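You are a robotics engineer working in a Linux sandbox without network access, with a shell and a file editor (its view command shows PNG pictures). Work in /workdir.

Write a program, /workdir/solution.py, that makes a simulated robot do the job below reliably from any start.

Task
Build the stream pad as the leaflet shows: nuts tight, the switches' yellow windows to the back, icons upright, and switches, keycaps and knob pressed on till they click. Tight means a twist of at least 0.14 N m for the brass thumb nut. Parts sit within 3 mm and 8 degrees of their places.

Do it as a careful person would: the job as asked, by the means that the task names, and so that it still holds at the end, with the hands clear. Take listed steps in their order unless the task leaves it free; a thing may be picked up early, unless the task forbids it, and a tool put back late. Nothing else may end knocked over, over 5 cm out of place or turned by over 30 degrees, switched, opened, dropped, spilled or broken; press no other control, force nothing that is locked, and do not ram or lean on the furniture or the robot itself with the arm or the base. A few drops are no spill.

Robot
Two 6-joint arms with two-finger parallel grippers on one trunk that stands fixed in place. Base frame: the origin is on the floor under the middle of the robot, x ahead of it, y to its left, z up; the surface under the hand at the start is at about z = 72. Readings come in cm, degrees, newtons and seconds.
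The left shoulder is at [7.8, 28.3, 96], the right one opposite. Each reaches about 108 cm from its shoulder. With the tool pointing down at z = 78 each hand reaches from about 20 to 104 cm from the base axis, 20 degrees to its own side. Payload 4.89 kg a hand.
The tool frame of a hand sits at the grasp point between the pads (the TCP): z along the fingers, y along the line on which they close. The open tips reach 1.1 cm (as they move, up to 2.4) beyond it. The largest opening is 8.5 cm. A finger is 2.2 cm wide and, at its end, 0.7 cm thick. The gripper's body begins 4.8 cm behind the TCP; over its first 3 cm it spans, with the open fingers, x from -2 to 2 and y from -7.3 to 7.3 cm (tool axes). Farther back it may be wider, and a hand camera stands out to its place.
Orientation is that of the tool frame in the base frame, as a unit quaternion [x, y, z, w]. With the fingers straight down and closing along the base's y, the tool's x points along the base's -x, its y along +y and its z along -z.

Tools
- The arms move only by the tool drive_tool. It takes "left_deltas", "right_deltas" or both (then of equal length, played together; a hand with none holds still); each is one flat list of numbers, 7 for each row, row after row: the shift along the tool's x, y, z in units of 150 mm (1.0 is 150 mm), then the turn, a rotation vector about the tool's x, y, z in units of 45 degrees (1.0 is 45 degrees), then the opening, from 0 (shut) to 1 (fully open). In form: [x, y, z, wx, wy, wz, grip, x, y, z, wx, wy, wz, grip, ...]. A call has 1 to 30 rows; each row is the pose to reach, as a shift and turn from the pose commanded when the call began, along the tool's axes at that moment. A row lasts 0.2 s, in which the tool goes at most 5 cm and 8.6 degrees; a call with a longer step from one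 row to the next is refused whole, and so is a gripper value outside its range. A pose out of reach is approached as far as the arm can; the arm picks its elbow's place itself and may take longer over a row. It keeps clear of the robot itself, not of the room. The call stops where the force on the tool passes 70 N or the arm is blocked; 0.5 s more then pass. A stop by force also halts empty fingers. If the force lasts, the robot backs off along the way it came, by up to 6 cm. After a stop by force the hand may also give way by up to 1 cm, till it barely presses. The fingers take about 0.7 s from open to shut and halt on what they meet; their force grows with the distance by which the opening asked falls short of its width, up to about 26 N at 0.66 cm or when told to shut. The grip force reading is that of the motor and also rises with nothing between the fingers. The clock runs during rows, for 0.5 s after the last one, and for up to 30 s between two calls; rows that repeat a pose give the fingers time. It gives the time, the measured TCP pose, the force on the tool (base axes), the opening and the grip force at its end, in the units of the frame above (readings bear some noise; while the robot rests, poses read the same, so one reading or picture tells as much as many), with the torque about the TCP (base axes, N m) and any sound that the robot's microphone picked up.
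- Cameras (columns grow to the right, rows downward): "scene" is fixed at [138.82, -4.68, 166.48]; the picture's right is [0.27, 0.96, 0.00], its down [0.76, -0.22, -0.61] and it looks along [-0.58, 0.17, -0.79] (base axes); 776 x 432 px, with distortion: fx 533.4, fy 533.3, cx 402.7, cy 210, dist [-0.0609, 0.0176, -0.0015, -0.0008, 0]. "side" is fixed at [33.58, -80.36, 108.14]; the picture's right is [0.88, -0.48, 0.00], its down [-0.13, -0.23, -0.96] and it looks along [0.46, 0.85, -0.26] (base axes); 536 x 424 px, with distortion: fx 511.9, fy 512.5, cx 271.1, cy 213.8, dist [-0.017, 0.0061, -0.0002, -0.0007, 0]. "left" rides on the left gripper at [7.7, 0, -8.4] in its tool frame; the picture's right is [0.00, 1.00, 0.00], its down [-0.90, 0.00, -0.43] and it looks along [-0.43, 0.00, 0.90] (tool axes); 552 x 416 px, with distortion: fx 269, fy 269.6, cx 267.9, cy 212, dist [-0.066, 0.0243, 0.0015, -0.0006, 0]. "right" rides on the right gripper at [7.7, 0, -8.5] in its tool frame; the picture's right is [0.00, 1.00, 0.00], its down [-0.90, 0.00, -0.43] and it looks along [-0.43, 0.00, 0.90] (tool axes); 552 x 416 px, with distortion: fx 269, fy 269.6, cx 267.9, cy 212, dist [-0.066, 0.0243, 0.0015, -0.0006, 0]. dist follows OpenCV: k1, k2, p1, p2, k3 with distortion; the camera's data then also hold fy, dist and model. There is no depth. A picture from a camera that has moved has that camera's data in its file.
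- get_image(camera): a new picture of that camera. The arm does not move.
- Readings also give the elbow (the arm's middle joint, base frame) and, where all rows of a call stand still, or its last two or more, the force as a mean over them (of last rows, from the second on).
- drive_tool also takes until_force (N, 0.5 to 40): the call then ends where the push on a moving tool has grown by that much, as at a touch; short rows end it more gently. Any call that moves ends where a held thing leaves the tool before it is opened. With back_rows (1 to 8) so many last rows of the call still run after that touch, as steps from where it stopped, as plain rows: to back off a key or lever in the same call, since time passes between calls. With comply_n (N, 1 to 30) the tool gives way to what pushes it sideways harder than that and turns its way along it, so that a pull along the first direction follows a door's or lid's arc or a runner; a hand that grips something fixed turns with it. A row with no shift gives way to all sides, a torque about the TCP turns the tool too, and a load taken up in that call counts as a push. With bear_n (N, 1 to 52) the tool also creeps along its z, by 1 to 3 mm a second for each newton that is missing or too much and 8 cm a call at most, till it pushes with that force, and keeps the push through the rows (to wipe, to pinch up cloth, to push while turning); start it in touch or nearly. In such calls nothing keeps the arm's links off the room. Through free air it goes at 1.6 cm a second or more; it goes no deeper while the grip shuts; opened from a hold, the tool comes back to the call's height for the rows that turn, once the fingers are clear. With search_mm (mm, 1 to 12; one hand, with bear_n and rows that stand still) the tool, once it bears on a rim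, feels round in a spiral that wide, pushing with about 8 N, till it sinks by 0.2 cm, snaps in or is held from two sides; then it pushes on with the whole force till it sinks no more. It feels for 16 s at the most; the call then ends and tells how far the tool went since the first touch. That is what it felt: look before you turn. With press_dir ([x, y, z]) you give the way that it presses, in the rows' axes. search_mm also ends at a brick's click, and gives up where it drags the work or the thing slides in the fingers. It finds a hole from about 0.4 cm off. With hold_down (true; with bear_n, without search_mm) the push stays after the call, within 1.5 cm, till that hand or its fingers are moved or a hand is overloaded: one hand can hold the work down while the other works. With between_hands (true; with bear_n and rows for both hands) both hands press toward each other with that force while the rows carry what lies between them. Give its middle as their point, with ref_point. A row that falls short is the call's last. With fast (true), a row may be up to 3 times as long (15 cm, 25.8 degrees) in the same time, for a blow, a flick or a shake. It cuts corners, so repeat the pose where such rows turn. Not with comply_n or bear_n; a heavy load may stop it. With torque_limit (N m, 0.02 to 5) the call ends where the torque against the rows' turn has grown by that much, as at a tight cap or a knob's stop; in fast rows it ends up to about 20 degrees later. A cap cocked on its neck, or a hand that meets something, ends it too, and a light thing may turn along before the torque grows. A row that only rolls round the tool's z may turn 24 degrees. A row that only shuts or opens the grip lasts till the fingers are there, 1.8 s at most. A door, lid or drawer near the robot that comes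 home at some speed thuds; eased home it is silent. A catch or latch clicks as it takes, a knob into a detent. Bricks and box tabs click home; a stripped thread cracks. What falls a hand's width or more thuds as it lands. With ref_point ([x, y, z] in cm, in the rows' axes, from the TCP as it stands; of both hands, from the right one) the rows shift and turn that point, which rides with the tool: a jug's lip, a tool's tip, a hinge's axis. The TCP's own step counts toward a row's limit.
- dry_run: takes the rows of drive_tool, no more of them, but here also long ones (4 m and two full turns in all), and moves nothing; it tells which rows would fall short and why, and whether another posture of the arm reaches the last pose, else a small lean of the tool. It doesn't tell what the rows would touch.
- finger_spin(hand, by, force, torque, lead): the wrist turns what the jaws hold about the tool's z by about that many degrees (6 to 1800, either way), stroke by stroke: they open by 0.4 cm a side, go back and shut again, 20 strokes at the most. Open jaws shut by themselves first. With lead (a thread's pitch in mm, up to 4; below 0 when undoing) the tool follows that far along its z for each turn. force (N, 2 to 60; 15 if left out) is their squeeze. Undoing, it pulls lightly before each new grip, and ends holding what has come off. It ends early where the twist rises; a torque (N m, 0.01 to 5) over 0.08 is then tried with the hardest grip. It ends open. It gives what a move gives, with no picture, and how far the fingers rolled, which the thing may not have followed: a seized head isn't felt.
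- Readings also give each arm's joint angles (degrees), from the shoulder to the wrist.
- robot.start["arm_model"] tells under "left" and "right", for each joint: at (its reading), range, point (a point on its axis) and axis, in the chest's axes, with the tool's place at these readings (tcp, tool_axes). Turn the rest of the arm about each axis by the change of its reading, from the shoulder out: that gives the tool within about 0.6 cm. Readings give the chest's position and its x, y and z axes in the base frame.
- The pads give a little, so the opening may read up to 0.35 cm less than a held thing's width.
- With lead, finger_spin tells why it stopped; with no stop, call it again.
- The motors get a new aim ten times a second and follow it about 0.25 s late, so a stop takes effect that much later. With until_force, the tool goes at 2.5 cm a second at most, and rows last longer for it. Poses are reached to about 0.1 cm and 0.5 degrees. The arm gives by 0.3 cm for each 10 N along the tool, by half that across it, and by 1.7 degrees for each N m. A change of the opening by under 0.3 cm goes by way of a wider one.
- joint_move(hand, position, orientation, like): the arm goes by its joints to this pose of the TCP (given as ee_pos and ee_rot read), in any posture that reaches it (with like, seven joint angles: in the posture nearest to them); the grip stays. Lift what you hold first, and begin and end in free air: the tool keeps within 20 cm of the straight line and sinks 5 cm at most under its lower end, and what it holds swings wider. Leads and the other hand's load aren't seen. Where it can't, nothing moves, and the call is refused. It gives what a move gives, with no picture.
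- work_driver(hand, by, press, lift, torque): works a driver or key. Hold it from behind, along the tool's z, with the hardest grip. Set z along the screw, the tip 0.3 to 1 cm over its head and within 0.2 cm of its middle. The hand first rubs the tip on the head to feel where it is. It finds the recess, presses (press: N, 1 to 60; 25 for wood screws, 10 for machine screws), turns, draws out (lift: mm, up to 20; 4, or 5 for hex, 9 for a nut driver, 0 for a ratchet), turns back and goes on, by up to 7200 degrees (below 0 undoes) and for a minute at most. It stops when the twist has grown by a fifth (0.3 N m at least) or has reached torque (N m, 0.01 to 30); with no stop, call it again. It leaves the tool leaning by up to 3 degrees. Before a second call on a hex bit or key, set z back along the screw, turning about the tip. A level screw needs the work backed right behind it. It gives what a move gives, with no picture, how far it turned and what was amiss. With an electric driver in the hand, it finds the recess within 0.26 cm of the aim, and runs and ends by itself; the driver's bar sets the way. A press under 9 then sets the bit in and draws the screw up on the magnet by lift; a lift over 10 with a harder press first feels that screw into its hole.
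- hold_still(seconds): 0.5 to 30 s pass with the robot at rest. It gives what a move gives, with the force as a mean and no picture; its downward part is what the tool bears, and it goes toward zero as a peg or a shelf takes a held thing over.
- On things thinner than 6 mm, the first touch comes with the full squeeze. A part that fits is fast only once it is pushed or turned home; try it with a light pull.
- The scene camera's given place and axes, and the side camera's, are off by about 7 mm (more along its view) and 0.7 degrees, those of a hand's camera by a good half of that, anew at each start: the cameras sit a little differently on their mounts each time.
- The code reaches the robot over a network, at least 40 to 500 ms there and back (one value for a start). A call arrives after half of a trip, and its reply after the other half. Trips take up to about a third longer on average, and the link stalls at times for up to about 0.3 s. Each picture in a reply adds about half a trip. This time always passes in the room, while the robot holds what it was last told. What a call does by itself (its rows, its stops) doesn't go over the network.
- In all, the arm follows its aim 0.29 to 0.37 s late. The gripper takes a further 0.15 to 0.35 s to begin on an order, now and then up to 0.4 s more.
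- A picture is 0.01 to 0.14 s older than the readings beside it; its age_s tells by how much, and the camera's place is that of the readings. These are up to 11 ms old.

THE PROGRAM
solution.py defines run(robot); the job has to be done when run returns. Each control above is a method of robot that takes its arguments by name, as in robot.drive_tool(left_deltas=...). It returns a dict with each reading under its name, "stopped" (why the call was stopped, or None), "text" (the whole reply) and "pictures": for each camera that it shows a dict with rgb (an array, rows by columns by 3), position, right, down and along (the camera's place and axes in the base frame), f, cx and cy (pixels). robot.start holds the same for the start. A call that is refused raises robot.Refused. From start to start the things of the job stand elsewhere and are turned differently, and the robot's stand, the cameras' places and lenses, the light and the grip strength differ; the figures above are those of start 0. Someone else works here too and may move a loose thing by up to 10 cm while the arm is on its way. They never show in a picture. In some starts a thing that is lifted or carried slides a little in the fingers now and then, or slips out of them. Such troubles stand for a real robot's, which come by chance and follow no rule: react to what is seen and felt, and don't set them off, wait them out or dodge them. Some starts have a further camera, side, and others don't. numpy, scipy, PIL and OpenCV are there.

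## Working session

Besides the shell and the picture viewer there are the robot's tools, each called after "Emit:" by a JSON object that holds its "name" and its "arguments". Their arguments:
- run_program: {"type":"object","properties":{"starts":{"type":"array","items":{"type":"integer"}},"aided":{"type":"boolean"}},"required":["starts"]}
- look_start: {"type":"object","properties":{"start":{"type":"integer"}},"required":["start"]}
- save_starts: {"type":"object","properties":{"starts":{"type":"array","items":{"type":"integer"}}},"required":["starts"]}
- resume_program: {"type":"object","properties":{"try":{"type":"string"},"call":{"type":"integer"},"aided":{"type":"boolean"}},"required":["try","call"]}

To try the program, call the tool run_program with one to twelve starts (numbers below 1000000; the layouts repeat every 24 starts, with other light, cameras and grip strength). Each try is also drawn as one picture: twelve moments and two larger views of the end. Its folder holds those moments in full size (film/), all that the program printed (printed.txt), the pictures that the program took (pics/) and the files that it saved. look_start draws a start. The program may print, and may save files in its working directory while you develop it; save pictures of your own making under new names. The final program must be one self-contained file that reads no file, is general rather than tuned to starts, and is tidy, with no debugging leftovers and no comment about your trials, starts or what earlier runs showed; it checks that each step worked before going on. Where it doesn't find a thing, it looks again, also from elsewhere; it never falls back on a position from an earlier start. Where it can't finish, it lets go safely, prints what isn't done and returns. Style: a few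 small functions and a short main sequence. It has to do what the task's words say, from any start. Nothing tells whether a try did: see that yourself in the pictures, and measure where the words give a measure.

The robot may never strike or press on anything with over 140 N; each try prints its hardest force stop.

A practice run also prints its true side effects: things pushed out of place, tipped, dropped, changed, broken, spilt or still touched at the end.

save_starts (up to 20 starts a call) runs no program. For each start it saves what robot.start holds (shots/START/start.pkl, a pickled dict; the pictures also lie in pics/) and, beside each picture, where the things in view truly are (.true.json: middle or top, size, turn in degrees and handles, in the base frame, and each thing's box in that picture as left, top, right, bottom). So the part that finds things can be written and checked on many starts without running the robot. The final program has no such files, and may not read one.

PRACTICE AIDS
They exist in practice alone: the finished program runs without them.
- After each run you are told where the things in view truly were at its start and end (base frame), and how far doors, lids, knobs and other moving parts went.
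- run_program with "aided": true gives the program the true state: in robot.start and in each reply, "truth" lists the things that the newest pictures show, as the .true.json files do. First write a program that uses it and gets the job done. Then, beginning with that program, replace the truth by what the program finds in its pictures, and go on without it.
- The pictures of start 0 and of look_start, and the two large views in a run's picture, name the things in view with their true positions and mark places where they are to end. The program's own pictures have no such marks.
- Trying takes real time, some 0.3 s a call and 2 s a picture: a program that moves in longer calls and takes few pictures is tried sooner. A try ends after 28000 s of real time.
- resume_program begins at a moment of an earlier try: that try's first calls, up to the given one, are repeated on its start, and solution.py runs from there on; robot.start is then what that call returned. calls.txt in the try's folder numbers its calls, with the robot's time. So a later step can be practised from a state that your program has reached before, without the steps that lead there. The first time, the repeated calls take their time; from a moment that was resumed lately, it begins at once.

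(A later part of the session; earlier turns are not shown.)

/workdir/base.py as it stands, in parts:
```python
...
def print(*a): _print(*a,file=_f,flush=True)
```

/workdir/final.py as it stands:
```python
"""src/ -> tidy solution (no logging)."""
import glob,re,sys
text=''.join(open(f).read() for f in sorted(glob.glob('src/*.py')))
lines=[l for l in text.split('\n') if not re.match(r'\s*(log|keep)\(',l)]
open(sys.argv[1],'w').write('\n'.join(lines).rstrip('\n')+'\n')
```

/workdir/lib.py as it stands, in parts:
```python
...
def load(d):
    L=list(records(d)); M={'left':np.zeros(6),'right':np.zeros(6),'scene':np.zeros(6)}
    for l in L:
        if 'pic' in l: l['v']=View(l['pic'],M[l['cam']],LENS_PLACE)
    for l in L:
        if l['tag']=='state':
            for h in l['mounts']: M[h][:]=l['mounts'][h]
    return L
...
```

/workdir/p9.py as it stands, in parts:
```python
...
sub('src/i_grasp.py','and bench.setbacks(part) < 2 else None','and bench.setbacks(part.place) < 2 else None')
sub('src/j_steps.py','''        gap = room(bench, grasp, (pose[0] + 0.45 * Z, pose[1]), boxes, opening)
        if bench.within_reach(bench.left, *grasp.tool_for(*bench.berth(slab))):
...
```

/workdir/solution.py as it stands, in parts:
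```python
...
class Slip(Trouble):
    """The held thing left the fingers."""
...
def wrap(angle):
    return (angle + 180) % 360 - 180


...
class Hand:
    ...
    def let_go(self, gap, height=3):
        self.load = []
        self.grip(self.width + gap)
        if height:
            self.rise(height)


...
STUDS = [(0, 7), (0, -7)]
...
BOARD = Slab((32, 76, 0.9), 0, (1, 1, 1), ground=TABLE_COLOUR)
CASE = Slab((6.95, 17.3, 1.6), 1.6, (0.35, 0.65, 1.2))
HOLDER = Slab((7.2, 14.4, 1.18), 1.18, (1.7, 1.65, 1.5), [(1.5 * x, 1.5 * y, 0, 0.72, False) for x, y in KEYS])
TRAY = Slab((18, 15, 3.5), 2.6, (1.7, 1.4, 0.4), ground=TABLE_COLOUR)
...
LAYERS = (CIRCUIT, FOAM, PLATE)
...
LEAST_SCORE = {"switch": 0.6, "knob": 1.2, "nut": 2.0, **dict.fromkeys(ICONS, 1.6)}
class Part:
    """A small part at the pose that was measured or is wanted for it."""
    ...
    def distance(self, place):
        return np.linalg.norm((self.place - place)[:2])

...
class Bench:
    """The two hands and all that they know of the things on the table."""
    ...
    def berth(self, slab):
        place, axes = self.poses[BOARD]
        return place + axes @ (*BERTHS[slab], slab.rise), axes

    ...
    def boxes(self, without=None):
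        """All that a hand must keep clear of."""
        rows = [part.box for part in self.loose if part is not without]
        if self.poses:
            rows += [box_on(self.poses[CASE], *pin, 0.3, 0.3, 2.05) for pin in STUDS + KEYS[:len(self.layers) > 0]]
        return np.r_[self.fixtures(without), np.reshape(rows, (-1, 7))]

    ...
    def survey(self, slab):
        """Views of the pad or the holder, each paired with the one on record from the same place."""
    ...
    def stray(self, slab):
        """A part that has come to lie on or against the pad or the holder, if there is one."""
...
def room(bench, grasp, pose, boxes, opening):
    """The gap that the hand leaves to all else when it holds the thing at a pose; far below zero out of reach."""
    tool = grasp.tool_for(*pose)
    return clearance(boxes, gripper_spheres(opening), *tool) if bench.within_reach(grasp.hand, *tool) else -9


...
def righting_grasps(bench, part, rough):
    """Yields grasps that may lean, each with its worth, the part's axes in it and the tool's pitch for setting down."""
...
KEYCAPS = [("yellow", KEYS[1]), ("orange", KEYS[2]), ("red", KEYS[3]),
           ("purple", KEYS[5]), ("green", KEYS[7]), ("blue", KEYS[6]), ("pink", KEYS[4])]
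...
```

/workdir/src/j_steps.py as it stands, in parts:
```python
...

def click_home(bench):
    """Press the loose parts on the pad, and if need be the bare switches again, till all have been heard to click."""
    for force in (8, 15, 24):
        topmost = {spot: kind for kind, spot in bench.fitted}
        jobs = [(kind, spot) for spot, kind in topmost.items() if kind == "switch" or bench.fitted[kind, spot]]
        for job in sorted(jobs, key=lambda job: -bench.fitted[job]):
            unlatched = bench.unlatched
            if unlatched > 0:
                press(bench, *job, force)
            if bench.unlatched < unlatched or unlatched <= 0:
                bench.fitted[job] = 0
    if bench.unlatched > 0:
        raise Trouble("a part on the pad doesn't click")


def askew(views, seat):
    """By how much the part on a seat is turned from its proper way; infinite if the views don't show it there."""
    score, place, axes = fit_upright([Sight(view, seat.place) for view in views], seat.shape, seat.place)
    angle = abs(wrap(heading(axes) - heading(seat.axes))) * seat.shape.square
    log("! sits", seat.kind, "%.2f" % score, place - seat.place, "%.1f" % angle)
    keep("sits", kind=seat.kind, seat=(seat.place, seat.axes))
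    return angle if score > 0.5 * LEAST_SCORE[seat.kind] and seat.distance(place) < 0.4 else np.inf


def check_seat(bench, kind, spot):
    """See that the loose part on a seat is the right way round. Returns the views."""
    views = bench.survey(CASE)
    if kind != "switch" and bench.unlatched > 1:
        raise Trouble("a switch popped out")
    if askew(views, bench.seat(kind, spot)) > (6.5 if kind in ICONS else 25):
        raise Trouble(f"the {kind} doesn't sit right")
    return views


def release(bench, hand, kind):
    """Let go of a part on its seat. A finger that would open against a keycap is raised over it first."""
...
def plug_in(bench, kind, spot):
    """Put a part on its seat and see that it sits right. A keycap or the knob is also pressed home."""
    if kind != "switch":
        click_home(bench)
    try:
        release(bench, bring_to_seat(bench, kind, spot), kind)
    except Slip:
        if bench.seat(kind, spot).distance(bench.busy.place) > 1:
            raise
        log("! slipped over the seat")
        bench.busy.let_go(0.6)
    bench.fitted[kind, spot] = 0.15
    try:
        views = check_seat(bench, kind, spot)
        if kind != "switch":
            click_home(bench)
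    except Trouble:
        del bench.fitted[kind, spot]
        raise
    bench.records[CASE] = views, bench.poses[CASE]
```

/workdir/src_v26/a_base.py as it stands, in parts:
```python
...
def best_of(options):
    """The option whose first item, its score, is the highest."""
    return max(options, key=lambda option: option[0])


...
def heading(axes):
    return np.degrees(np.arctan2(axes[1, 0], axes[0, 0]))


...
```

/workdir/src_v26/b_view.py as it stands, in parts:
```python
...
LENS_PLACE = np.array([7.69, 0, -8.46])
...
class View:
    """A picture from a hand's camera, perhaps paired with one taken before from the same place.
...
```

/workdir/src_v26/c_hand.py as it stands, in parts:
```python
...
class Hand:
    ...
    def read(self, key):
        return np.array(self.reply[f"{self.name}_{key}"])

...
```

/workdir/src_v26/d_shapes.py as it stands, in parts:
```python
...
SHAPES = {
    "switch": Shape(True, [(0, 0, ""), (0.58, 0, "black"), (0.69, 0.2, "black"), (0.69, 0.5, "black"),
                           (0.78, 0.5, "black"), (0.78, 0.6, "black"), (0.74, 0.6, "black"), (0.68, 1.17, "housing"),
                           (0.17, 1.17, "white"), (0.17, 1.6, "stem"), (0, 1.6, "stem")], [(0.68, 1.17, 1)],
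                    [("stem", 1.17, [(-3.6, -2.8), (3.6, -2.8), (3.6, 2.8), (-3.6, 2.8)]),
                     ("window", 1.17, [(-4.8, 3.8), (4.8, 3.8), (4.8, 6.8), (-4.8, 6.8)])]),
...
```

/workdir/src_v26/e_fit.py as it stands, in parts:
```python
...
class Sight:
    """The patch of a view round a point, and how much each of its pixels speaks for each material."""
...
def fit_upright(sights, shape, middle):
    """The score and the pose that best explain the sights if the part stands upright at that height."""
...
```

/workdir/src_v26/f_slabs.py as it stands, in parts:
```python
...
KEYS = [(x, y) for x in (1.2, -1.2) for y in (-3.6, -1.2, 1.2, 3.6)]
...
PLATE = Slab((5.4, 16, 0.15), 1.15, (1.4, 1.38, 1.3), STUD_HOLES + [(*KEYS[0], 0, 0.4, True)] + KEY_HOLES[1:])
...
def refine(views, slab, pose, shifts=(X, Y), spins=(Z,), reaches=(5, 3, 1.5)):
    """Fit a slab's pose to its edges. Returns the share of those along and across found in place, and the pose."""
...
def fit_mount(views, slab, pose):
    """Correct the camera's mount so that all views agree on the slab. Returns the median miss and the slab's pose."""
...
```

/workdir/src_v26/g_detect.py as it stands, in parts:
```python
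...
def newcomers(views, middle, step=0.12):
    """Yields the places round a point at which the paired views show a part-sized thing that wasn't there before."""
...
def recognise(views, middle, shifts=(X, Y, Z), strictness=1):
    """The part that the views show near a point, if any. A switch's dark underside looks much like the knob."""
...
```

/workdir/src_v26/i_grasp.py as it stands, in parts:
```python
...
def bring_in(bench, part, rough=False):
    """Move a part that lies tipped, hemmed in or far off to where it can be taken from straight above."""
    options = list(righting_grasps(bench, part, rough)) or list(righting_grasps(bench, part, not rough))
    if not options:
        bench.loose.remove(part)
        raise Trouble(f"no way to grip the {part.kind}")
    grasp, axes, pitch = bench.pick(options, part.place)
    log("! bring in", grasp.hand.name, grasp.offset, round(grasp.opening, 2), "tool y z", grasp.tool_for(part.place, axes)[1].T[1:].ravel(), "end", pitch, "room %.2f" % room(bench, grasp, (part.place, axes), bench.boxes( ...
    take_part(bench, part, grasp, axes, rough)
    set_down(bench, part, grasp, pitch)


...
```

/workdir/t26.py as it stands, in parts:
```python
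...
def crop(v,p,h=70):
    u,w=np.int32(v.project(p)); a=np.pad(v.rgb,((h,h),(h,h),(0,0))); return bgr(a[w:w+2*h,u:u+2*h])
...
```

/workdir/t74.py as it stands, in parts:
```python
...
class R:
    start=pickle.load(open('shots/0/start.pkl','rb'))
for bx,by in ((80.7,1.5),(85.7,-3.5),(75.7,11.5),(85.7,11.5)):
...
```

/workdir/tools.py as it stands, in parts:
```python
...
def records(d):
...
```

View /workdir/tmp/fail.png

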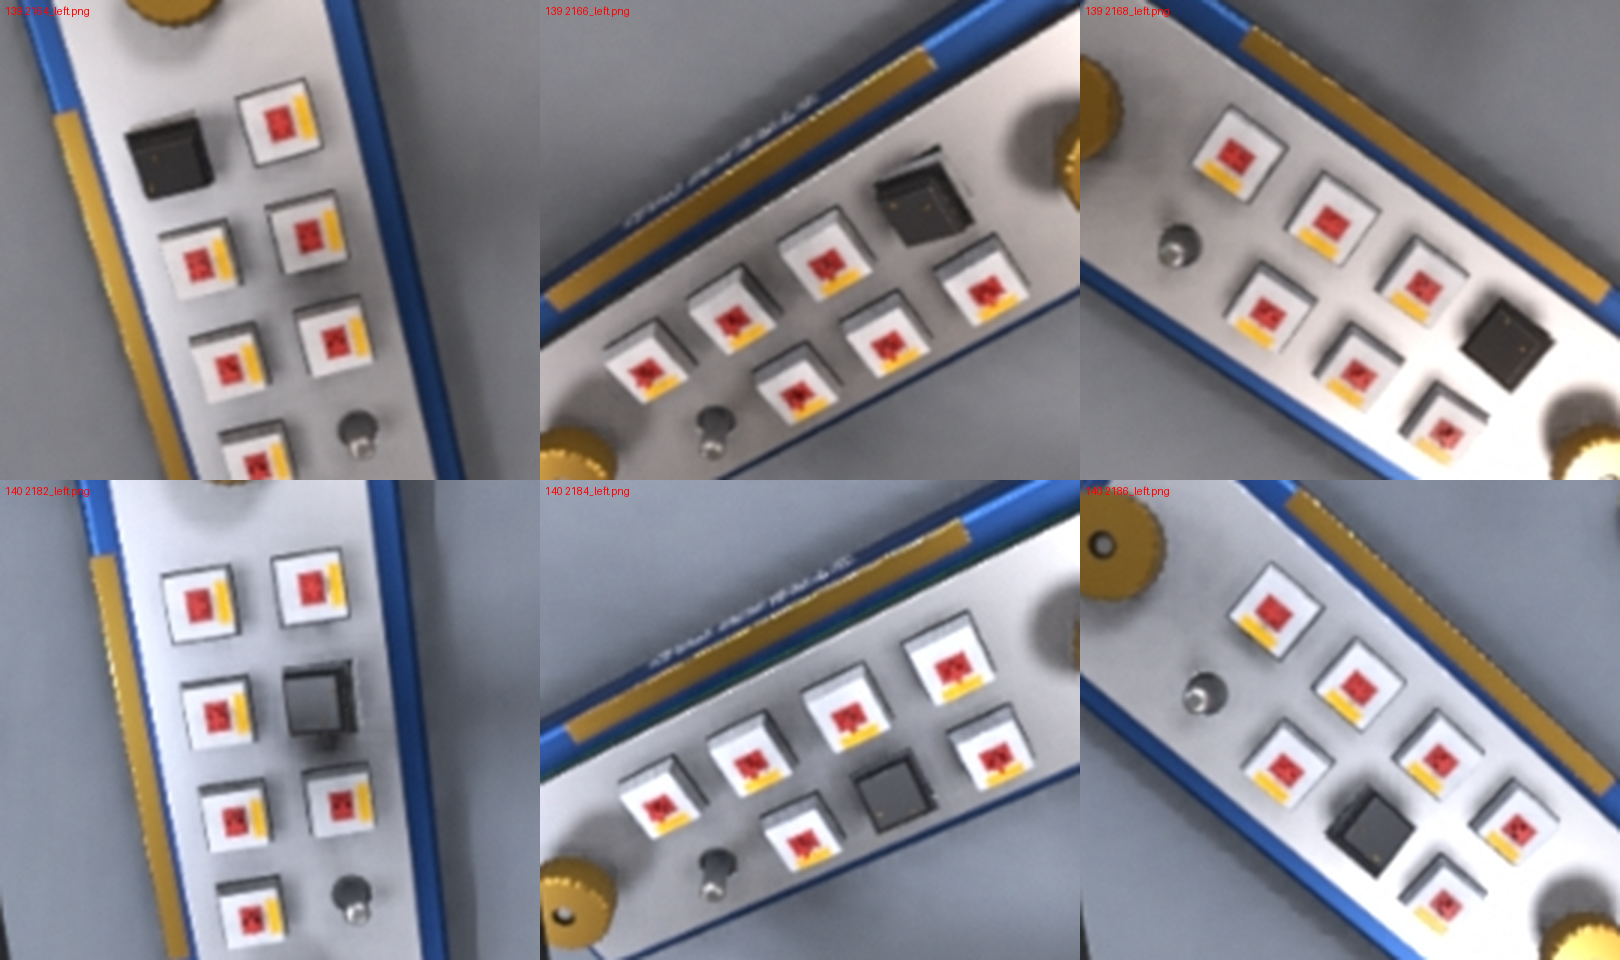

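```bash
cd /workdir && python3 - <<'P'
from PIL import Image,ImageDraw
import glob,json,numpy as np,cv2
o=Image.new('RGB',(1600,1120))
for r,(s,c) in enumerate(((139,(70.3,0.3,75.6)),(140,(72.6,7.7,75.6)))):
    f=sorted(glob.glob(f'runs/036_start{s}/pics/*.png'),key=lambda p:int(p.split('/')[-1].split('_')[0]))
    k=[]
    for p in f:
        n=int(p.split('/')[-1].split('_')[0])
        if not 250<n<900 or not ('left' in p or 'right' in p): continue
        j=json.load(open(p[:-4]+'.json')); d=np.array(c)-j['position']; z=d@j['along']
        u,v=j['cx']+j['f']*(d@j['right'])/z,j['cy']+j['f']*(d@j['down'])/z
        if np.linalg.norm(d)<24 and z>0 and 120<u<420 and 60<v<300: k.append((p,n,u,v))
    print(s,len(k))
    for i,(p,n,u,v) in enumerate(k[:40]):
        m=Image.open(p).convert('RGB').crop((int(u-36),int(v-32),int(u+36),int(v+31))).resize((160,140),Image.LANCZOS)
        ImageDraw.Draw(m).text((3,3),f"{s} {n} {p[-9:-4]}",fill=(255,0,0)); o.paste(m,(i%10*160,r*560+i//10*140))
o.save('tmp/fail2.png')
P
sed -n 125,154p src/i_grasp.py; cat src/e_fit.py | sed -n 1,121p
```

```text
139 38
140 38
    grasp.hand.load = [(*grasp.offset, 1.1)]


def clear_spot(bench, part, grasp, pitch):
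    """A pose for the held part on a free patch of the board that both hands can reach, with the tool at that pitch."""
    boxes, (middle, board_axes), options = bench.boxes(), bench.poses[BOARD], []
    for x, y, yaw in itertools.product(range(-11, 12, 3), range(-24, 19, 3), range(-135, 136, 45)):
        axes = tool_axes(yaw, pitch) @ grasp.axes
        place = middle + board_axes @ (x, y, -(part.shape.points @ axes[2]).min())
        free = clearance(boxes[boxes[:, 6] > bench.level + 0.1], POINT, place, DOWN)
        handy = all(bench.within_reach(hand, place + 2 * Z, DOWN) for hand in (grasp.hand, bench.left))
        if free > 3 and handy and not bench.setbacks(place, 2.6):
            gap = room(bench, grasp, (place + 0.8 * Z, axes), boxes, 4)
            roll = abs(grasp.hand.posture(*grasp.tool_for(place, axes))[2])
            way = np.linalg.norm(place - grasp.hand.place)
            options.append((min(free, 6) + 5 * min(gap, 0.3) - way / 20 - roll / 200, place, axes))
    return best_of(options)[1:]


def set_down(bench, part, grasp, pitch=0):
    """Put the held part on a free patch of the board."""
    hand, pose = grasp.hand, clear_spot(bench, part, grasp, pitch)
    place, axes = grasp.tool_for(*pose)
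    bench.go(hand, place + 2.5 * Z, axes)
    hand.move(place + 1.0 * Z)
    hand.feel(-1.6 * Z, 2, 0.12)
    bench.loose.append(Part(part.kind, *pose, score=9))
    hand.let_go(1.5)




# ---------------------------------------------------------------- measuring a part's pose

def tones(colours):
    """Colours as brightness and two tints, scaled so that a distance of one is a visible difference."""
    red, green, blue = np.moveaxis(colours, -1, 0)
    light = (red + green + blue) / 3 + 0.35
    tints = (red - green) / light / 0.085, (blue - green) / light / 0.085
    return np.float32(np.stack([np.log(light) / 0.11, *tints], -1))


def likeness(picture, samples):
    """For each pixel, how like the nearest of the sample colours it is, from 0 to 1."""
    picture, samples = tones(picture), tones(np.array(samples))
    squares = (picture ** 2).sum(-1) + np.min((samples ** 2).sum(-1) - 2 * picture @ samples.T, axis=-1)
    return 1 / (1 + squares / 3) ** 3


def shades(material, view, lights=(1,)):
    stops = np.array(MATERIALS[material])
    ramps = [np.linspace(a, b, 7) * light for a, b in zip(stops, stops[1:]) for light in lights]
    return np.minimum(np.concatenate(ramps), 255 / view.grey)


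def like_common(picture, samples):
    """For each pixel, how like one of the commonest colours among the samples it is, in light or shade."""
    cv2.setRNGSeed(0)
    _, labels, palette = cv2.kmeans(samples, 8, None, (cv2.TERM_CRITERIA_MAX_ITER, 8, 0), 1, cv2.KMEANS_PP_CENTERS)
    shares = np.minimum(np.bincount(labels.ravel(), minlength=8) / len(samples) * 10, 1)
    return np.max([share * likeness(picture, np.outer((0.7, 0.85, 1), colour))
                   for share, colour in zip(shares, palette)], axis=0)


def like_before(picture, before, slack):
    """For each pixel, how like the bare board it is, or like what was within so many pixels of it before."""
    now, then, window = tones(picture), tones(before), np.ones((2 * slack + 1,) * 2)
    squares = ((now - np.clip(now, cv2.erode(then, window) - (2, 0, 0), cv2.dilate(then, window))) ** 2).sum(-1)
    return np.maximum(1 / (1 + squares / 3) ** 3, likeness(picture, np.outer(np.arange(0.7, 1.2, 0.1), (1, 1, 1))))


class Sight:
    """The patch of a view round a point, and how much each of its pixels speaks for each material."""
    HALF, PIXEL = 2.9, 0.04

    def __init__(self, view, middle, shaded=False):
        self.view, self.eye, self.lights = view, view.pose[0], (1, 0.7, 0.45) if shaded or view.before else (1,)
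        self.range, ahead = np.linalg.norm(middle - self.eye), unit(middle - self.eye)
        down = unit(np.cross(ahead, view.pose[1][:, 0]))
        self.axes = np.c_[np.cross(down, ahead), down, ahead]
        ticks = np.arange(-self.HALF, self.HALF + 0.01, self.PIXEL)
        grid = np.stack(np.meshgrid(ticks, ticks), -1)
        points, self.radius = middle + grid @ self.axes.T[:2], np.linalg.norm(grid, axis=-1)
        self.colours = view.colours(view.project(points))
        if view.before:
            self.ground = like_before(self.colours, view.before.colours(view.before.project(points)), 1)
        else:
            self.ground = like_common(self.colours, self.colours[::3, ::3][abs(self.radius[::3, ::3] - 2.35) < 0.55])
        slopes = np.array(np.gradient(cv2.GaussianBlur(tones(self.colours), (0, 0), 1), axis=(0, 1)))
        slope, inner = np.linalg.norm(slopes, axis=(0, 3)), (slopes[1] + 1j * slopes[0])[self.radius < 0.6, 0]
        self.stripes = -np.mean(unit(inner[:, None]) ** 2)
        usual = cv2.GaussianBlur(slope, (0, 0), 4)
        self.edges = 4 * (slope - usual) / (usual + 0.3)
        self.maps = {}

    def evidence(self, shape):
        if shape not in self.maps:
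            likes = {name: likeness(self.colours, shades(name, self.view, self.lights))
                     for name in shape.materials if name != "edge"}
            likeliest = np.max([self.ground, *likes.values()], axis=0) + 0.03
            votes = [(likes[name] - self.ground) / likeliest if name in likes else self.edges
                     for name in shape.materials]
            self.maps[shape] = np.float32([cv2.GaussianBlur(vote, (0, 0), 0.9) for vote in votes])
        return self.maps[shape]

    def score(self, shape, places, turns, count=None):
        """The area in square cm over which the picture agrees with each pose, less that where it doesn't.

        The knob's counts for more if its ribs run along the stripes in the middle of the sight.
        """
        points, normals, maps = shape.points[:count], shape.normals[:count], self.evidence(shape)
        toward = np.float32(unit(((self.eye - places)[:, None] @ turns)[:, 0]))
        areas = np.maximum(toward @ normals.T, 0) * shape.seen[np.argmax(toward @ DIRECTIONS.T, 1), :count]
        local = np.float32(self.axes.T @ turns) @ points.T + np.float32((places - self.eye) @ self.axes)[..., None]
        scale = np.float32(self.range) / local[:, 2]
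        u, v = (np.clip((local[:, k] * scale + self.HALF) / self.PIXEL + 0.5, 0, len(maps[0]) - 1).astype(np.int32)
                for k in (0, 1))
        votes = maps[shape.material[:count], v, u]
        along = turns[:, :, 2] @ (self.axes[:, 0] - 1j * self.axes[:, 1])
        ribs = (self.stripes * along ** 2).real * (shape is SHAPES["knob"])
        return (votes * areas * scale ** 2).sum(1) * len(shape.points) / len(points) * (1 + 0.7 * ribs)


def total_score(sights, shape, places, turns, count=None):
    return np.mean([sight.score(shape, places, turns, count) for sight in sights], axis=0)


def climb(sights, shape, places, turns, steps, shifts=(X, Y, Z), spins=(X, Y, Z), count=None, brood=24):
    """Improve each pose by ever smaller random steps along the given shifts and about the given axes."""
    rng = np.random.default_rng(0)
    for step in steps:
        shift = rng.normal(size=(len(places), brood, len(shifts))) @ shifts * step
        spin = rng.normal(size=(len(places), brood, len(spins))) @ spins * step * 70
        shift[:, 0] = spin[:, 0] = 0
        tried = (places[:, None] + shift).reshape(-1, 3), turn(spin.reshape(-1, 3)) @ turns.repeat(brood, 0)
        scores = total_score(sights, shape, *tried, count).reshape(-1, brood)
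        weights = np.exp(-np.argsort(np.argsort(-scores), 1) / (0.12 * brood))[..., None]
        weights /= weights.sum(1, keepdims=True)
        places, turns = places + (weights * shift).sum(1), turn((weights * spin).sum(1)) @ turns
    scores = total_score(sights, shape, places, turns, count)
    order = np.argsort(-scores)
    return scores[order], places[order], turns[order]


def best_quarter(sights, shape, places, turns):
    """The poses, each turned about its own z by the number of right angles that fits best."""
    turns = turns[:, None] @ turn(np.outer((0, 90, 180, 270), Z))
    scores = total_score(sights, shape, places.repeat(4, 0), turns.reshape(-1, 3, 3)).reshape(-1, 4)
    return places, turns[np.arange(len(places)), scores.argmax(1)]
```

View /workdir/tmp/fail2.png

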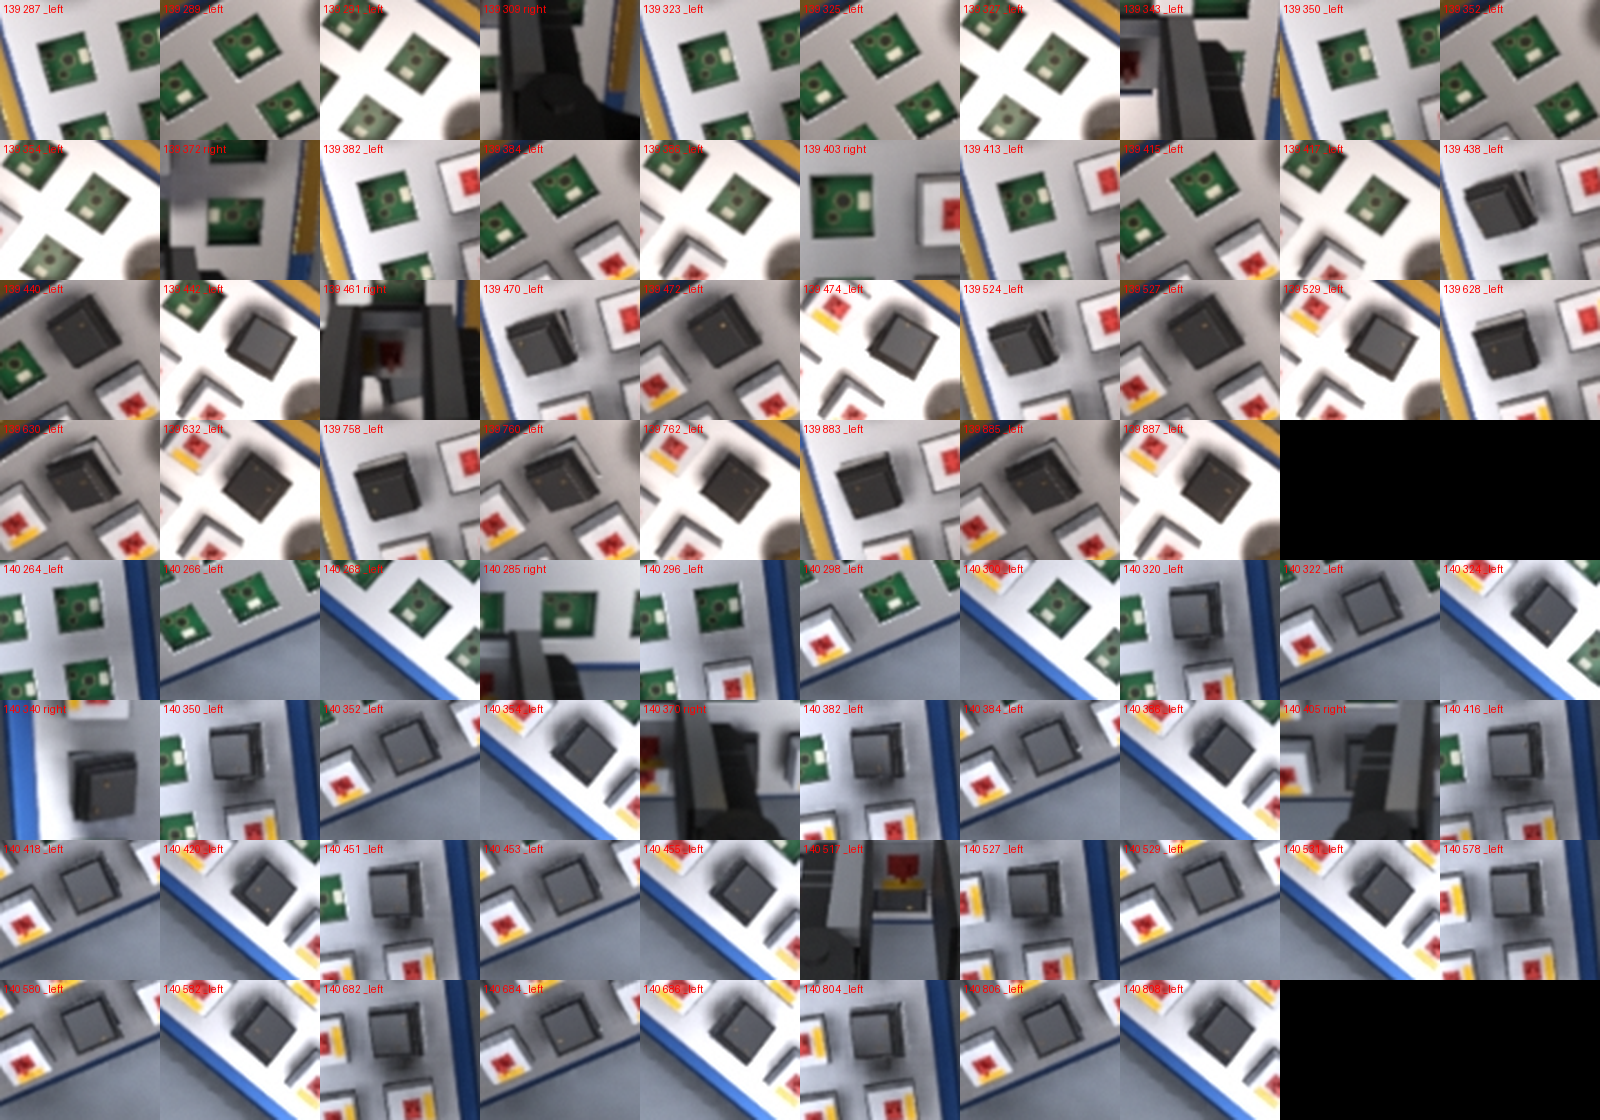

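```bash
cd /workdir; sed -n 418,438p runs/036_start139/calls.txt | awk '{printf "%s:%s ",$1,substr($4,1,3)}'; echo; sed -n 300,320p runs/036_start140/calls.txt | awk '{printf "%s:%s ",$1,substr($4,1,3)}'; echo
grep -ah '! sits switch' runs/02[47]*/log.txt runs/03[0-2]*/log.txt | awk '{print $4}' | sort -n | awk '{a[NR]=$1} END{print NR; for(i=1;i<=22;i++) printf "%s ",a[i]; print "... median",a[int(NR/2)]}'
grep -a -A7 'slipped over the seat' runs/02[4-9]*/log.txt runs/03[0-2]*/log.txt | grep -a 'sits' | cut -c1-120 | head
cat src/b_view.py | sed -n 1,45p
cat > t75.py <<'P'
import glob,json,numpy as np
from PIL import Image
G={'log':lambda *a:None,'keep':lambda *a,**k:None}
exec(''.join(open(f).read() for f in sorted(glob.glob('src/*.py'))),G); globals().update(G)
def V(s,n):
    p=f'runs/036_start{s}/pics/{n:03d}_left'; j=json.load(open(p+'.json')); j['rgb']=np.array(Image.open(p+'.png').convert('RGB'))
    return View(j,np.zeros(6),LENS_PLACE)
for s,c,steps in ((139,(71.5,-3.3),[((382,384,386),(350,352,354),3),((413,415,417),(382,384,386),5),((438,440,442),(413,415,417),7),((470,472,474),(438,440,442),6)]),
                  (140,(71.5,6.5),[((296,298,300),(264,266,268),1),((320,322,324),(296,298,300),2),((350,352,354),(320,322,324),3),((382,384,386),(350,352,354),5)])):
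    for now,old,k in steps:
        views=[V(s,n) for n in now]
        for v,n in zip(views,old): v.before=V(s,n)
        pose=refine(views,PLATE,(np.array([*c,75.14]),np.eye(3)),reaches=(9,4,1.5))[1]
        place=pose[0]+pose[1]@(*KEYS[k],-0.64+0.16+0.15+SHAPES['switch'].height/2)
        score,p,a=fit_upright([Sight(v,place) for v in views],SHAPES['switch'],place)
        print(s,now,k,round(score,2),(p-place).round(2),round(heading(a)),flush=True)
        if (s,k) in ((139,7),(140,2)):
            for q in newcomers(views,pose[0]-0.64*Z):
                r=recognise(views,q,strictness=0); print('   newcomer',q.round(1),r and (r.kind,r.place.round(1),round(r.tilt),round(r.score,2)))
P
timeout 60 python3 t75.py
```

```text
418:dri 419:dri 420:dri 421:dri 422:dri 423:dri 424:dri 425:get 426:dri 427:get 428:dri 429:get 430:dri 431:dri 432:get 433:dri 434:get 435:dri 436:get 437:dri 438:get 
300:dri 301:get 302:dri 303:dri 304:dri 305:dri 306:dri 307:dri 308:dri 309:dri 310:get 311:dri 312:get 313:dri 314:get 315:dri 316:dri 317:get 318:dri 319:get 320:dri 
348
-1.27 -0.05 1.13 1.19 1.23 1.26 1.26 1.30 1.31 1.32 1.32 1.36 1.37 1.38 1.38 1.38 1.41 1.41 1.42 1.43 1.43 1.44 ... median 1.65


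# ---------------------------------------------------------------- the cameras

LENS_PLACE = np.array([7.69, 0, -8.46])
LENS_TILT = 25.5
LENS_AXES = turn(-LENS_TILT * Y) @ turn(90 * Z)


def board_colour(rgb):
    """The colour of the grey work board in a picture; all other colours are told relative to it."""
    pixels = rgb[::3, ::3].reshape(-1, 3) + 1.0
    red, green, blue = pixels.T
    grey = (abs(red / green - 1) < 0.12) & (abs(blue / green - 1.07) < 0.2) & (abs(green - 135) < 62)
    return np.float32(np.median(pixels[grey], axis=0) if grey.sum() > 300 else (125, 127, 135))


class View:
    """A picture from a hand's camera, perhaps paired with one taken before from the same place.

    All views of a hand share its correction of the camera's mount and the lens's given place on the tool.
    """

    def __init__(self, picture, mount, lens):
        self.rgb, self.mount, self.lens, self.before = picture["rgb"], mount, lens, None
        axes = np.c_[picture["right"], picture["down"], picture["along"]]
        self.given = np.array(picture["position"], float), Rotation.from_matrix(axes).as_matrix()
        self.focal = np.array([picture["f"], picture.get("fy", picture["f"])])
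        self.centre = np.array([picture["cx"], picture["cy"]])
        self.distortion = np.array(picture.get("dist", np.zeros(5)), float)
        self.grey = board_colour(self.rgb)

    @property
    def pose(self):
        place, axes = self.given
        return place + axes @ self.mount[:3], axes @ turn(self.mount[3:])

    @property
    def tool(self):
        axes = self.given[1] @ LENS_AXES.T
        return self.given[0] - axes @ self.lens, axes

    def carried(self, was, now):
        """The view as if its camera had gone along with a thing from one pose to another."""
        view, motion = copy.copy(self), now[1] @ was[1].T
139 (382, 384, 386) 3 1.69 [0.09 0.08 0.  ] 0
139 (413, 415, 417) 5 1.58 [ 0.   -0.01  0.  ] 2
139 (438, 440, 442) 7 0.71 [-0.07  0.14  0.  ] 3
   newcomer [70.   0.7 74.7] ('switch', array([69.7,  0.7, 75.2]), 157, np.float64(1.06))
139 (470, 472, 474) 6 1.51 [0.03 0.13 0.  ] -1
140 (296, 298, 300) 1 0.24 [-0.81  0.34  0.  ] -6
140 (320, 322, 324) 2 -0.03 [-0.52  0.48  0.  ] -92
   newcomer [72.5  8.1 73.6] ('switch', array([72.5,  8.2, 74.3]), 59, np.float64(0.58))
140 (350, 352, 354) 3 0.43 [-0.78  0.55  0.  ] 1
140 (382, 384, 386) 5 0.19 [-0.81  0.37  0.  ] -7
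```

```bash
cd /workdir && cat > t76.py <<'P'
import glob,json,numpy as np
from PIL import Image,ImageDraw
G={'log':lambda *a:None,'keep':lambda *a,**k:None}
exec(''.join(open(f).read() for f in sorted(glob.glob('src/*.py'))),G); globals().update(G)
def V(p,m):
    j=json.load(open(p[:-4]+'.json')); j['rgb']=np.array(Image.open(p).convert('RGB'))
    return View(j,m,LENS_PLACE)
num=lambda p:int(p.split('/')[-1].split('_')[0])
for s,c,pl,steps in ((139,(71.5,-3.3),(84.7,24.5),[((413,415,417),(382,384,386),5),((438,440,442),(413,415,417),7)]),
                  (140,(71.5,6.5),(84.7,34.5),[((296,298,300),(264,266,268),1),((320,322,324),(296,298,300),2),((350,352,354),(320,322,324),3),((382,384,386),(350,352,354),5)])):
    f={num(p):p for p in glob.glob(f'runs/036_start{s}/pics/*_left.png')}
    m=np.zeros(6); cal=[n for n in sorted(f) if n>0][5:11]
    miss,pose=fit_mount([V(f[n],m) for n in cal],PLATE,(np.array([*pl,74.0]),np.eye(3))); print(s,cal,round(miss,2),pose[0].round(2),m.round(2))
    for now,old,k in steps:
        views=[V(f[n],m) for n in now]
        for v,n in zip(views,old): v.before=V(f[n],m)
        sh,pose=best_of(refine(views,PLATE,(np.array([c[0]+d,c[1],75.1]),np.eye(3)),reaches=(6,3,1.5)) for d in (-.4,0,.4))
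        place=pose[0]+pose[1]@(*KEYS[k],-0.64+0.16+0.15+SHAPES['switch'].height/2)
        score,p,a=fit_upright([Sight(v,place) for v in views],SHAPES['switch'],place)
        print(s,now,k,'pad',round(sh,2),pose[0].round(2),'score',round(score,2),(p-place).round(2),round(heading(a)),flush=True)
        if (s,k) in ((139,7),(140,2)):
            for q in newcomers(views,pose[0]-0.64*Z):
                r=recognise(views,q,strictness=0); print('   newcomer',q.round(1),r and (r.kind,r.place.round(1),round(r.tilt),round(r.score,2)))
o=Image.new('RGB',(1656,624))
for r,(s,a,b) in enumerate(((139,417,438),(140,300,320))):
    for i,p in enumerate(sorted((p for p in glob.glob(f'runs/036_start{s}/pics/*.png') if a<num(p)<b),key=num)[-4:]):
        m=Image.open(p).convert('RGB').crop((130,110,406,318)).resize((414,312),Image.LANCZOS); ImageDraw.Draw(m).text((3,3),p[5:],fill=(255,0,0)); o.paste(m,(i*414,r*312))
o.save('tmp/fail3.png')
P
timeout 80 python3 t76.py
```

```text
139 [26, 28, 31, 33, 35, 38] 0.2 [84.68 24.52 74.01] [ 0.02 -0.08  0.54 -0.31 -0.07  0.58]
139 (413, 415, 417) 5 pad 0.62 [71.13 -3.   75.1 ] score 1.6 [-0.01  0.01  0.  ] -1
139 (438, 440, 442) 7 pad 0.61 [71.12 -3.   75.1 ] score 0.82 [-0.11 -0.04  0.  ] 4
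   newcomer [70.   0.5 74.7] ('switch', array([69.9,  0.3, 75.1]), 107, np.float64(0.97))
140 [26, 28, 30, 33, 35, 37] 0.19 [84.65 34.56 73.95] [-0.33  0.42  0.04 -0.22  0.27 -0.18]
140 (296, 298, 300) 1 pad 0.74 [71.12  6.71 75.1 ] score 1.75 [-0.    0.01  0.  ] 0
140 (320, 322, 324) 2 pad 0.72 [71.12  6.72 75.1 ] score 0.53 [-0.16 -0.07  0.  ] 2
   newcomer [72.4  7.9 74.7] ('switch', array([72.2,  8. , 75.5]), 59, np.float64(0.69))
140 (350, 352, 354) 3 pad 0.67 [71.12  6.7  75.1 ] score 1.63 [ 0.01 -0.04  0.  ] 1
140 (382, 384, 386) 5 pad 0.66 [71.13  6.71 75.1 ] score 1.74 [-0.02  0.01  0.  ] 0
```

View /workdir/tmp/fail3.png

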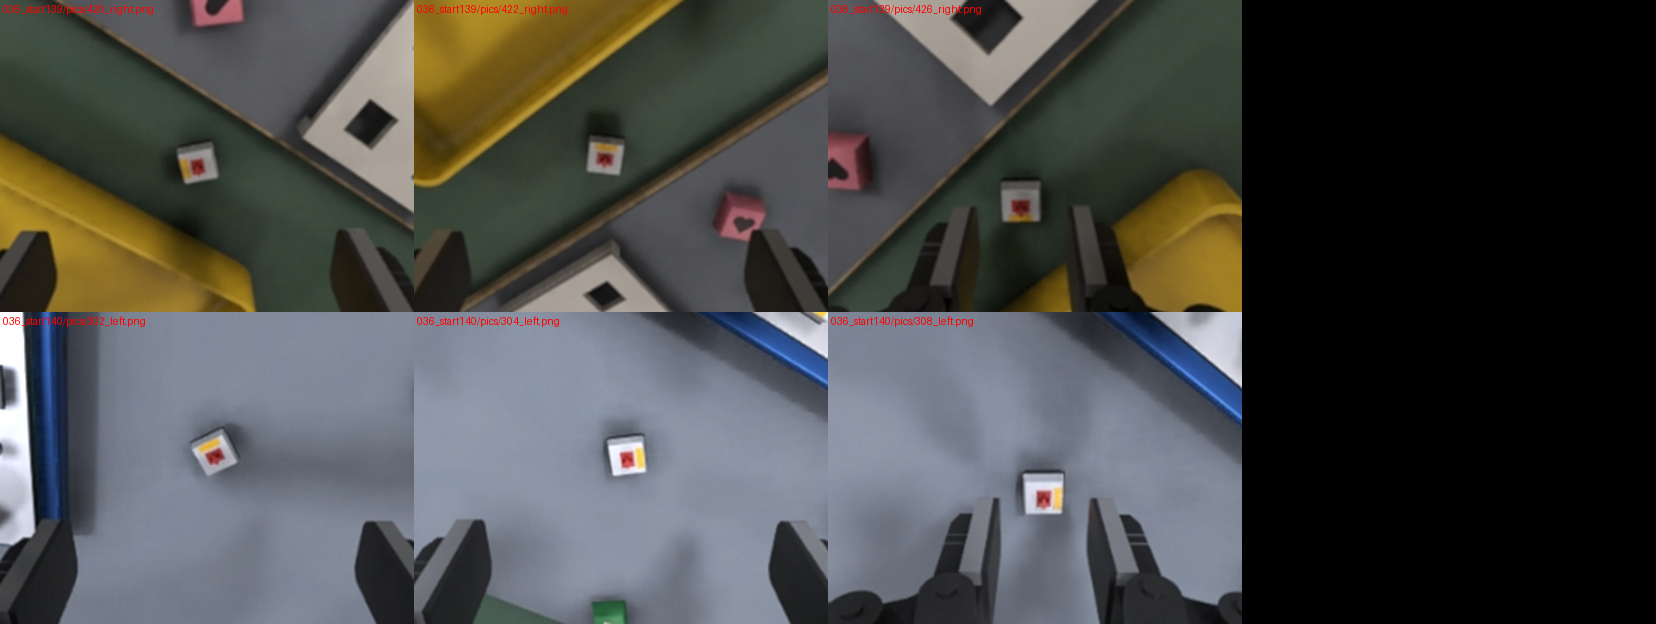

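```bash
cd /workdir && python3 - <<'P'
p='src/j_steps.py'; s=open(p).read()
old='''    return angle if score > 0.5 * LEAST_SCORE[seat.kind] and seat.distance(place) < 0.4 else np.inf
'''
new='''    least = 1.0 if seat.kind == "switch" else 0.5 * LEAST_SCORE[seat.kind]  # a switch also fits its hole upside down
    return angle if score > least and seat.distance(place) < 0.4 else np.inf
'''
assert old in s
open(p,'w').write(s.replace(old,new))
P
python3 final.py solution.py && python3 undefined.py && python3 -m py_compile solution.py; awk 'length>120' solution.py; diff tmp/tidy_v26.py solution.py
cat > t77.py <<'P'
import glob,json,sys,numpy as np
from PIL import Image
import solution as S
from solution import *
def V(p,m):
    j=json.load(open(p[:-4]+'.json')); j['rgb']=np.array(Image.open(p).convert('RGB'))
    return View(j,m,LENS_PLACE)
num=lambda p:int(p.split('/')[-1].split('_')[0])
PL={132:(84.7,24.5),133:(89.7,39.5),134:(89.7,39.5),135:(94.7,44.5),136:(89.7,29.5),137:(89.7,29.5),138:(89.7,29.5),139:(84.7,24.5),140:(84.7,34.5),141:(89.7,29.5),142:(89.7,29.5),143:(89.7,29.5)}
def aimed(p,c):
    j=json.load(open(p[:-4]+'.json')); d=np.array(c)-j['position']; r=np.linalg.norm(d)
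    return 17<r<26 and d@j['along']/r>0.96
for s in map(int,sys.argv[1:]):
    pl=PL[s]; c=np.array([pl[0]-13.5,pl[1]-28,75.1])
    f={num(p):p for p in glob.glob(f'runs/036_start{s}/pics/*_left.png')}; ns=[n for n in sorted(f) if n>0]
    m=np.zeros(6); fit_mount([V(f[n],m) for n in ns[5:11]],PLATE,(np.array([*pl,74.0]),np.eye(3)))
    T=[];i=0
    while i<len(ns)-2:
        t=ns[i:i+3]
        if t[0]>225 and t[2]-t[0]<8 and all(aimed(f[n],c) for n in t): T.append(t); i+=3
        else: i+=1
    keys=[k for _,k in KEYCAPS]; old=T[0]; out=[]
    for t in T[1:]:
        if not keys: break
        views=[V(f[n],m) for n in t]
        for v,n in zip(views,old): v.before=V(f[n],m)
        sh,pose=best_of(refine(views,PLATE,(c+d*X,np.eye(3)),reaches=(6,3,1.5)) for d in (-.4,0,.4))
        seat=Part('switch',pose[0]+pose[1]@(*keys[0],-0.33+SHAPES['switch'].height/2),pose[1])
        score,p,a=fit_upright([Sight(v,seat.place) for v in views],seat.shape,seat.place)
        if score>0.3 and seat.distance(p)<0.4 and abs(wrap(heading(a)))<25:
            out.append(f"{score:.2f}{'' if askew(views,seat)<25 else '(REJECTED)'}"); keys.pop(0); old=t
        elif not out: old=t
    hold=np.array([pl[0]-3.5,pl[1]-58,74.0]); R=sorted(num(p) for p in glob.glob(f'runs/036_start{s}/pics/*_right.png') if num(p)>100 and aimed(p,hold))
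    print(s,*out,'| holder views after set-up',len(R),flush=True)
P
(timeout 150 python3 t77.py 132 133 134 135 139 141 & timeout 150 python3 t77.py 136 137 138 140 142 143; wait)
```

```text
1562c1562,1563
<     return angle if score > 0.5 * LEAST_SCORE[seat.kind] and seat.distance(place) < 0.4 else np.inf
---
>     least = 1.0 if seat.kind == "switch" else 0.5 * LEAST_SCORE[seat.kind]  # a switch also fits its hole upside down
>     return angle if score > least and seat.distance(place) < 0.4 else np.inf
132 1.71 1.85 1.83 1.77 1.76 1.73 1.90 | holder views after set-up 1
136 1.63 1.69 1.65 1.42 1.69 1.59 1.76 | holder views after set-up 3
137 1.51 1.61 1.47 1.61 1.44 1.45 1.62 | holder views after set-up 0
133 1.54 1.59 1.35 1.63 1.62 1.64 1.48 | holder views after set-up 4
138 1.69 1.62 1.66 1.73 1.73 1.58 1.88 | holder views after set-up 0
134 1.59 1.64 1.07 1.66 1.42 1.58 1.62 | holder views after set-up 4
140 1.75 0.49(REJECTED) 1.63 1.74 1.68 1.75 1.84 | holder views after set-up 56
135 1.61 1.79 1.79 1.75 1.77 1.76 1.93 | holder views after set-up 3
142 1.63 1.70 1.54 1.59 1.51 1.45 1.68 | holder views after set-up 0
139 | holder views after set-up 52
143 1.47 1.52 1.35 1.57 1.41 0.93(REJECTED) 1.62 | holder views after set-up 6
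141 1.69 1.50 1.37 1.65 1.57 1.56 1.67 | holder views after set-up 6
```

```bash
cd /workdir && cp src_v26/j_steps.py src/j_steps.py && python3 - <<'P'
p='src/j_steps.py'; s=open(p).read()
def rep(a,b):
    global s
    assert s.count(a)==1,a
    s=s.replace(a,b)
rep("def askew(views, seat):","def askew(views, seat, strictness=0.5):")
rep("score > 0.5 * LEAST_SCORE[seat.kind] and","score > strictness * LEAST_SCORE[seat.kind] and")
rep('''def check_seat(bench, kind, spot):
    """See that the loose part on a seat is the right way round. Returns the views."""
    views = bench.survey(CASE)
''','''def check_seat(bench, kind, spot, slipped):
    """See that the loose part on a seat is the right way round. Returns the views.

    A switch that has slipped must show plainly, since it can also fall into its hole upside down.
    """
    views, strictness = bench.survey(CASE), 1.9 if slipped and kind == "switch" else 0.5
''')
rep("if askew(views, bench.seat(kind, spot)) > (6.5","if askew(views, bench.seat(kind, spot), strictness) > (6.5")
rep('''        click_home(bench)
    try:
        release(''','''        click_home(bench)
    slipped = False
    try:
        release(''')
rep('''        bench.busy.let_go(0.6)
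''','''        bench.busy.let_go(0.6)
        slipped = True
''')
rep("views = check_seat(bench, kind, spot)","views = check_seat(bench, kind, spot, slipped)")
open(p,'w').write(s)
P
python3 final.py solution.py && python3 undefined.py && python3 -m py_compile solution.py; awk 'length>120' solution.py; diff tmp/tidy_v26.py solution.py
cat > t78.py <<'P'
import glob,json,pickle,numpy as np
from PIL import Image
import solution as S
from solution import *
def V(p,m):
    j=json.load(open(p[:-4]+'.json')); j['rgb']=np.array(Image.open(p).convert('RGB'))
    return View(j,m,LENS_PLACE)
num=lambda p:int(p.split('/')[-1].split('_')[0])
class R: start=pickle.load(open('shots/0/start.pkl','rb'))
for s,pl,steps in ((139,(84.7,24.5),[((413,415,417),(382,384,386),5),((438,440,442),(413,415,417),7)]),(140,(84.7,34.5),[((296,298,300),(264,266,268),1),((320,322,324),(296,298,300),2)])):
    f={num(p):p for p in glob.glob(f'runs/036_start{s}/pics/*_left.png')}; ns=[n for n in sorted(f) if n>0]
    m=np.zeros(6); fit_mount([V(f[n],m) for n in ns[5:11]],PLATE,(np.array([*pl,74.0]),np.eye(3)))
    for now,old,k in steps:
      for slipped in (False,True):
        b=Bench(R()); b.poses[BOARD]=(np.array([pl[0]-9,pl[1]-28,72.85]),np.eye(3)); b.poses.update({x:b.berth(x) for x in (CASE,HOLDER,TRAY)}); b.layers=list(LAYERS)
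        keys=[key for _,key in KEYCAPS]
        b.fitted={('nut',x):0 for x in STUDS}; b.fitted.update({('switch',x):.15 for x in keys[:keys.index(KEYS[k])]})
        views=[V(f[n],m) for n in now]
        for v,n in zip(views,old): v.before=V(f[n],m)
        pose=best_of(refine(views,PLATE,(b.poses[CASE][0]+d*X+.64*Z,np.eye(3)),reaches=(6,3,1.5)) for d in (-.4,0,.4))[1]
        b.poses[CASE]=pose[0]-.64*Z,pose[1]; b.survey=lambda slab:views; b.records[CASE]=None
        def fake(bench,kind,spot):
            if slipped: raise Slip('x')
            return bench.left
        S.bring_to_seat=fake; S.release=lambda *a:None
        class B: place=b.seat('switch',KEYS[k]).place; let_go=staticmethod(lambda *a:None)
        busy,b.busy=b.busy,B
        try: plug_in(b,'switch',KEYS[k]); print(s,now,'slipped',slipped,'accepted')
        except Trouble as t:
            b.busy=busy; part=b.stray(CASE); o=list(righting_grasps(b,part,True)); w,g,ax,_=best_of(o)
            print(s,now,'slipped',slipped,'->',t,'| stray',part.kind,(part.place-B.place).round(2),'grasps',len(o),'room %.2f'%room(b,g,(part.place,ax),b.boxes(part),g.opening))
P
timeout 100 python3 t78.py
cat > t79.py <<'P'
import glob,json,numpy as np
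num=lambda p:int(p.split('/')[-1].split('_')[0])
PL={132:(84.7,24.5),133:(89.7,39.5),134:(89.7,39.5),135:(94.7,44.5),136:(89.7,29.5),137:(89.7,29.5),138:(89.7,29.5),141:(89.7,29.5),142:(89.7,29.5),143:(89.7,29.5)}
for s,pl in PL.items():
    J=[(num(p),p,json.load(open(p))) for p in sorted(glob.glob(f'runs/036_start{s}/pics/*_right.json'),key=num)]
    scans=[n for n,p,j in J if j['along'][2]<-0.995 and abs(j['position'][1]+49)<1.5 and abs(j['position'][0]-80)<1.5 and n>0]
    print(s,'table scans after the first:',scans[1:])
P
python3 t79.py
```

```text
1558c1558
< def askew(views, seat):
---
> def askew(views, seat, strictness=0.5):
1562c1562
<     return angle if score > 0.5 * LEAST_SCORE[seat.kind] and seat.distance(place) < 0.4 else np.inf
---
>     return angle if score > strictness * LEAST_SCORE[seat.kind] and seat.distance(place) < 0.4 else np.inf
1565,1567c1565,1570
< def check_seat(bench, kind, spot):
<     """See that the loose part on a seat is the right way round. Returns the views."""
<     views = bench.survey(CASE)
---
> def check_seat(bench, kind, spot, slipped):
>     """See that the loose part on a seat is the right way round. Returns the views.
> 
>     A switch that has slipped must show plainly, since it can also fall into its hole upside down.
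>     """
>     views, strictness = bench.survey(CASE), 1.9 if slipped and kind == "switch" else 0.5
1570c1573
<     if askew(views, bench.seat(kind, spot)) > (6.5 if kind in ICONS else 25):
---
>     if askew(views, bench.seat(kind, spot), strictness) > (6.5 if kind in ICONS else 25):
1586a1590
>     slipped = False
1592a1597
>         slipped = True
1595c1600
<         views = check_seat(bench, kind, spot)
---
>         views = check_seat(bench, kind, spot, slipped)
139 (413, 415, 417) slipped False accepted
139 (413, 415, 417) slipped True accepted
139 (438, 440, 442) slipped False -> the switch doesn't sit right | stray switch [-0.08  0.14 -0.3 ] grasps 1259 room 0.21
139 (438, 440, 442) slipped True -> the switch doesn't sit right | stray switch [-0.08  0.14 -0.3 ] grasps 1259 room 0.21
140 (296, 298, 300) slipped False accepted
140 (296, 298, 300) slipped True accepted
140 (320, 322, 324) slipped False accepted
140 (320, 322, 324) slipped True -> the switch doesn't sit right | stray switch [-0.14  0.05  0.12] grasps 2378 room 0.48
132 table scans after the first: [821]
133 table scans after the first: [487]
134 table scans after the first: [749]
135 table scans after the first: [461]
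136 table scans after the first: [494]
137 table scans after the first: []
138 table scans after the first: []
141 table scans after the first: [425, 666, 796]
142 table scans after the first: [892]
143 table scans after the first: [511, 586]
```

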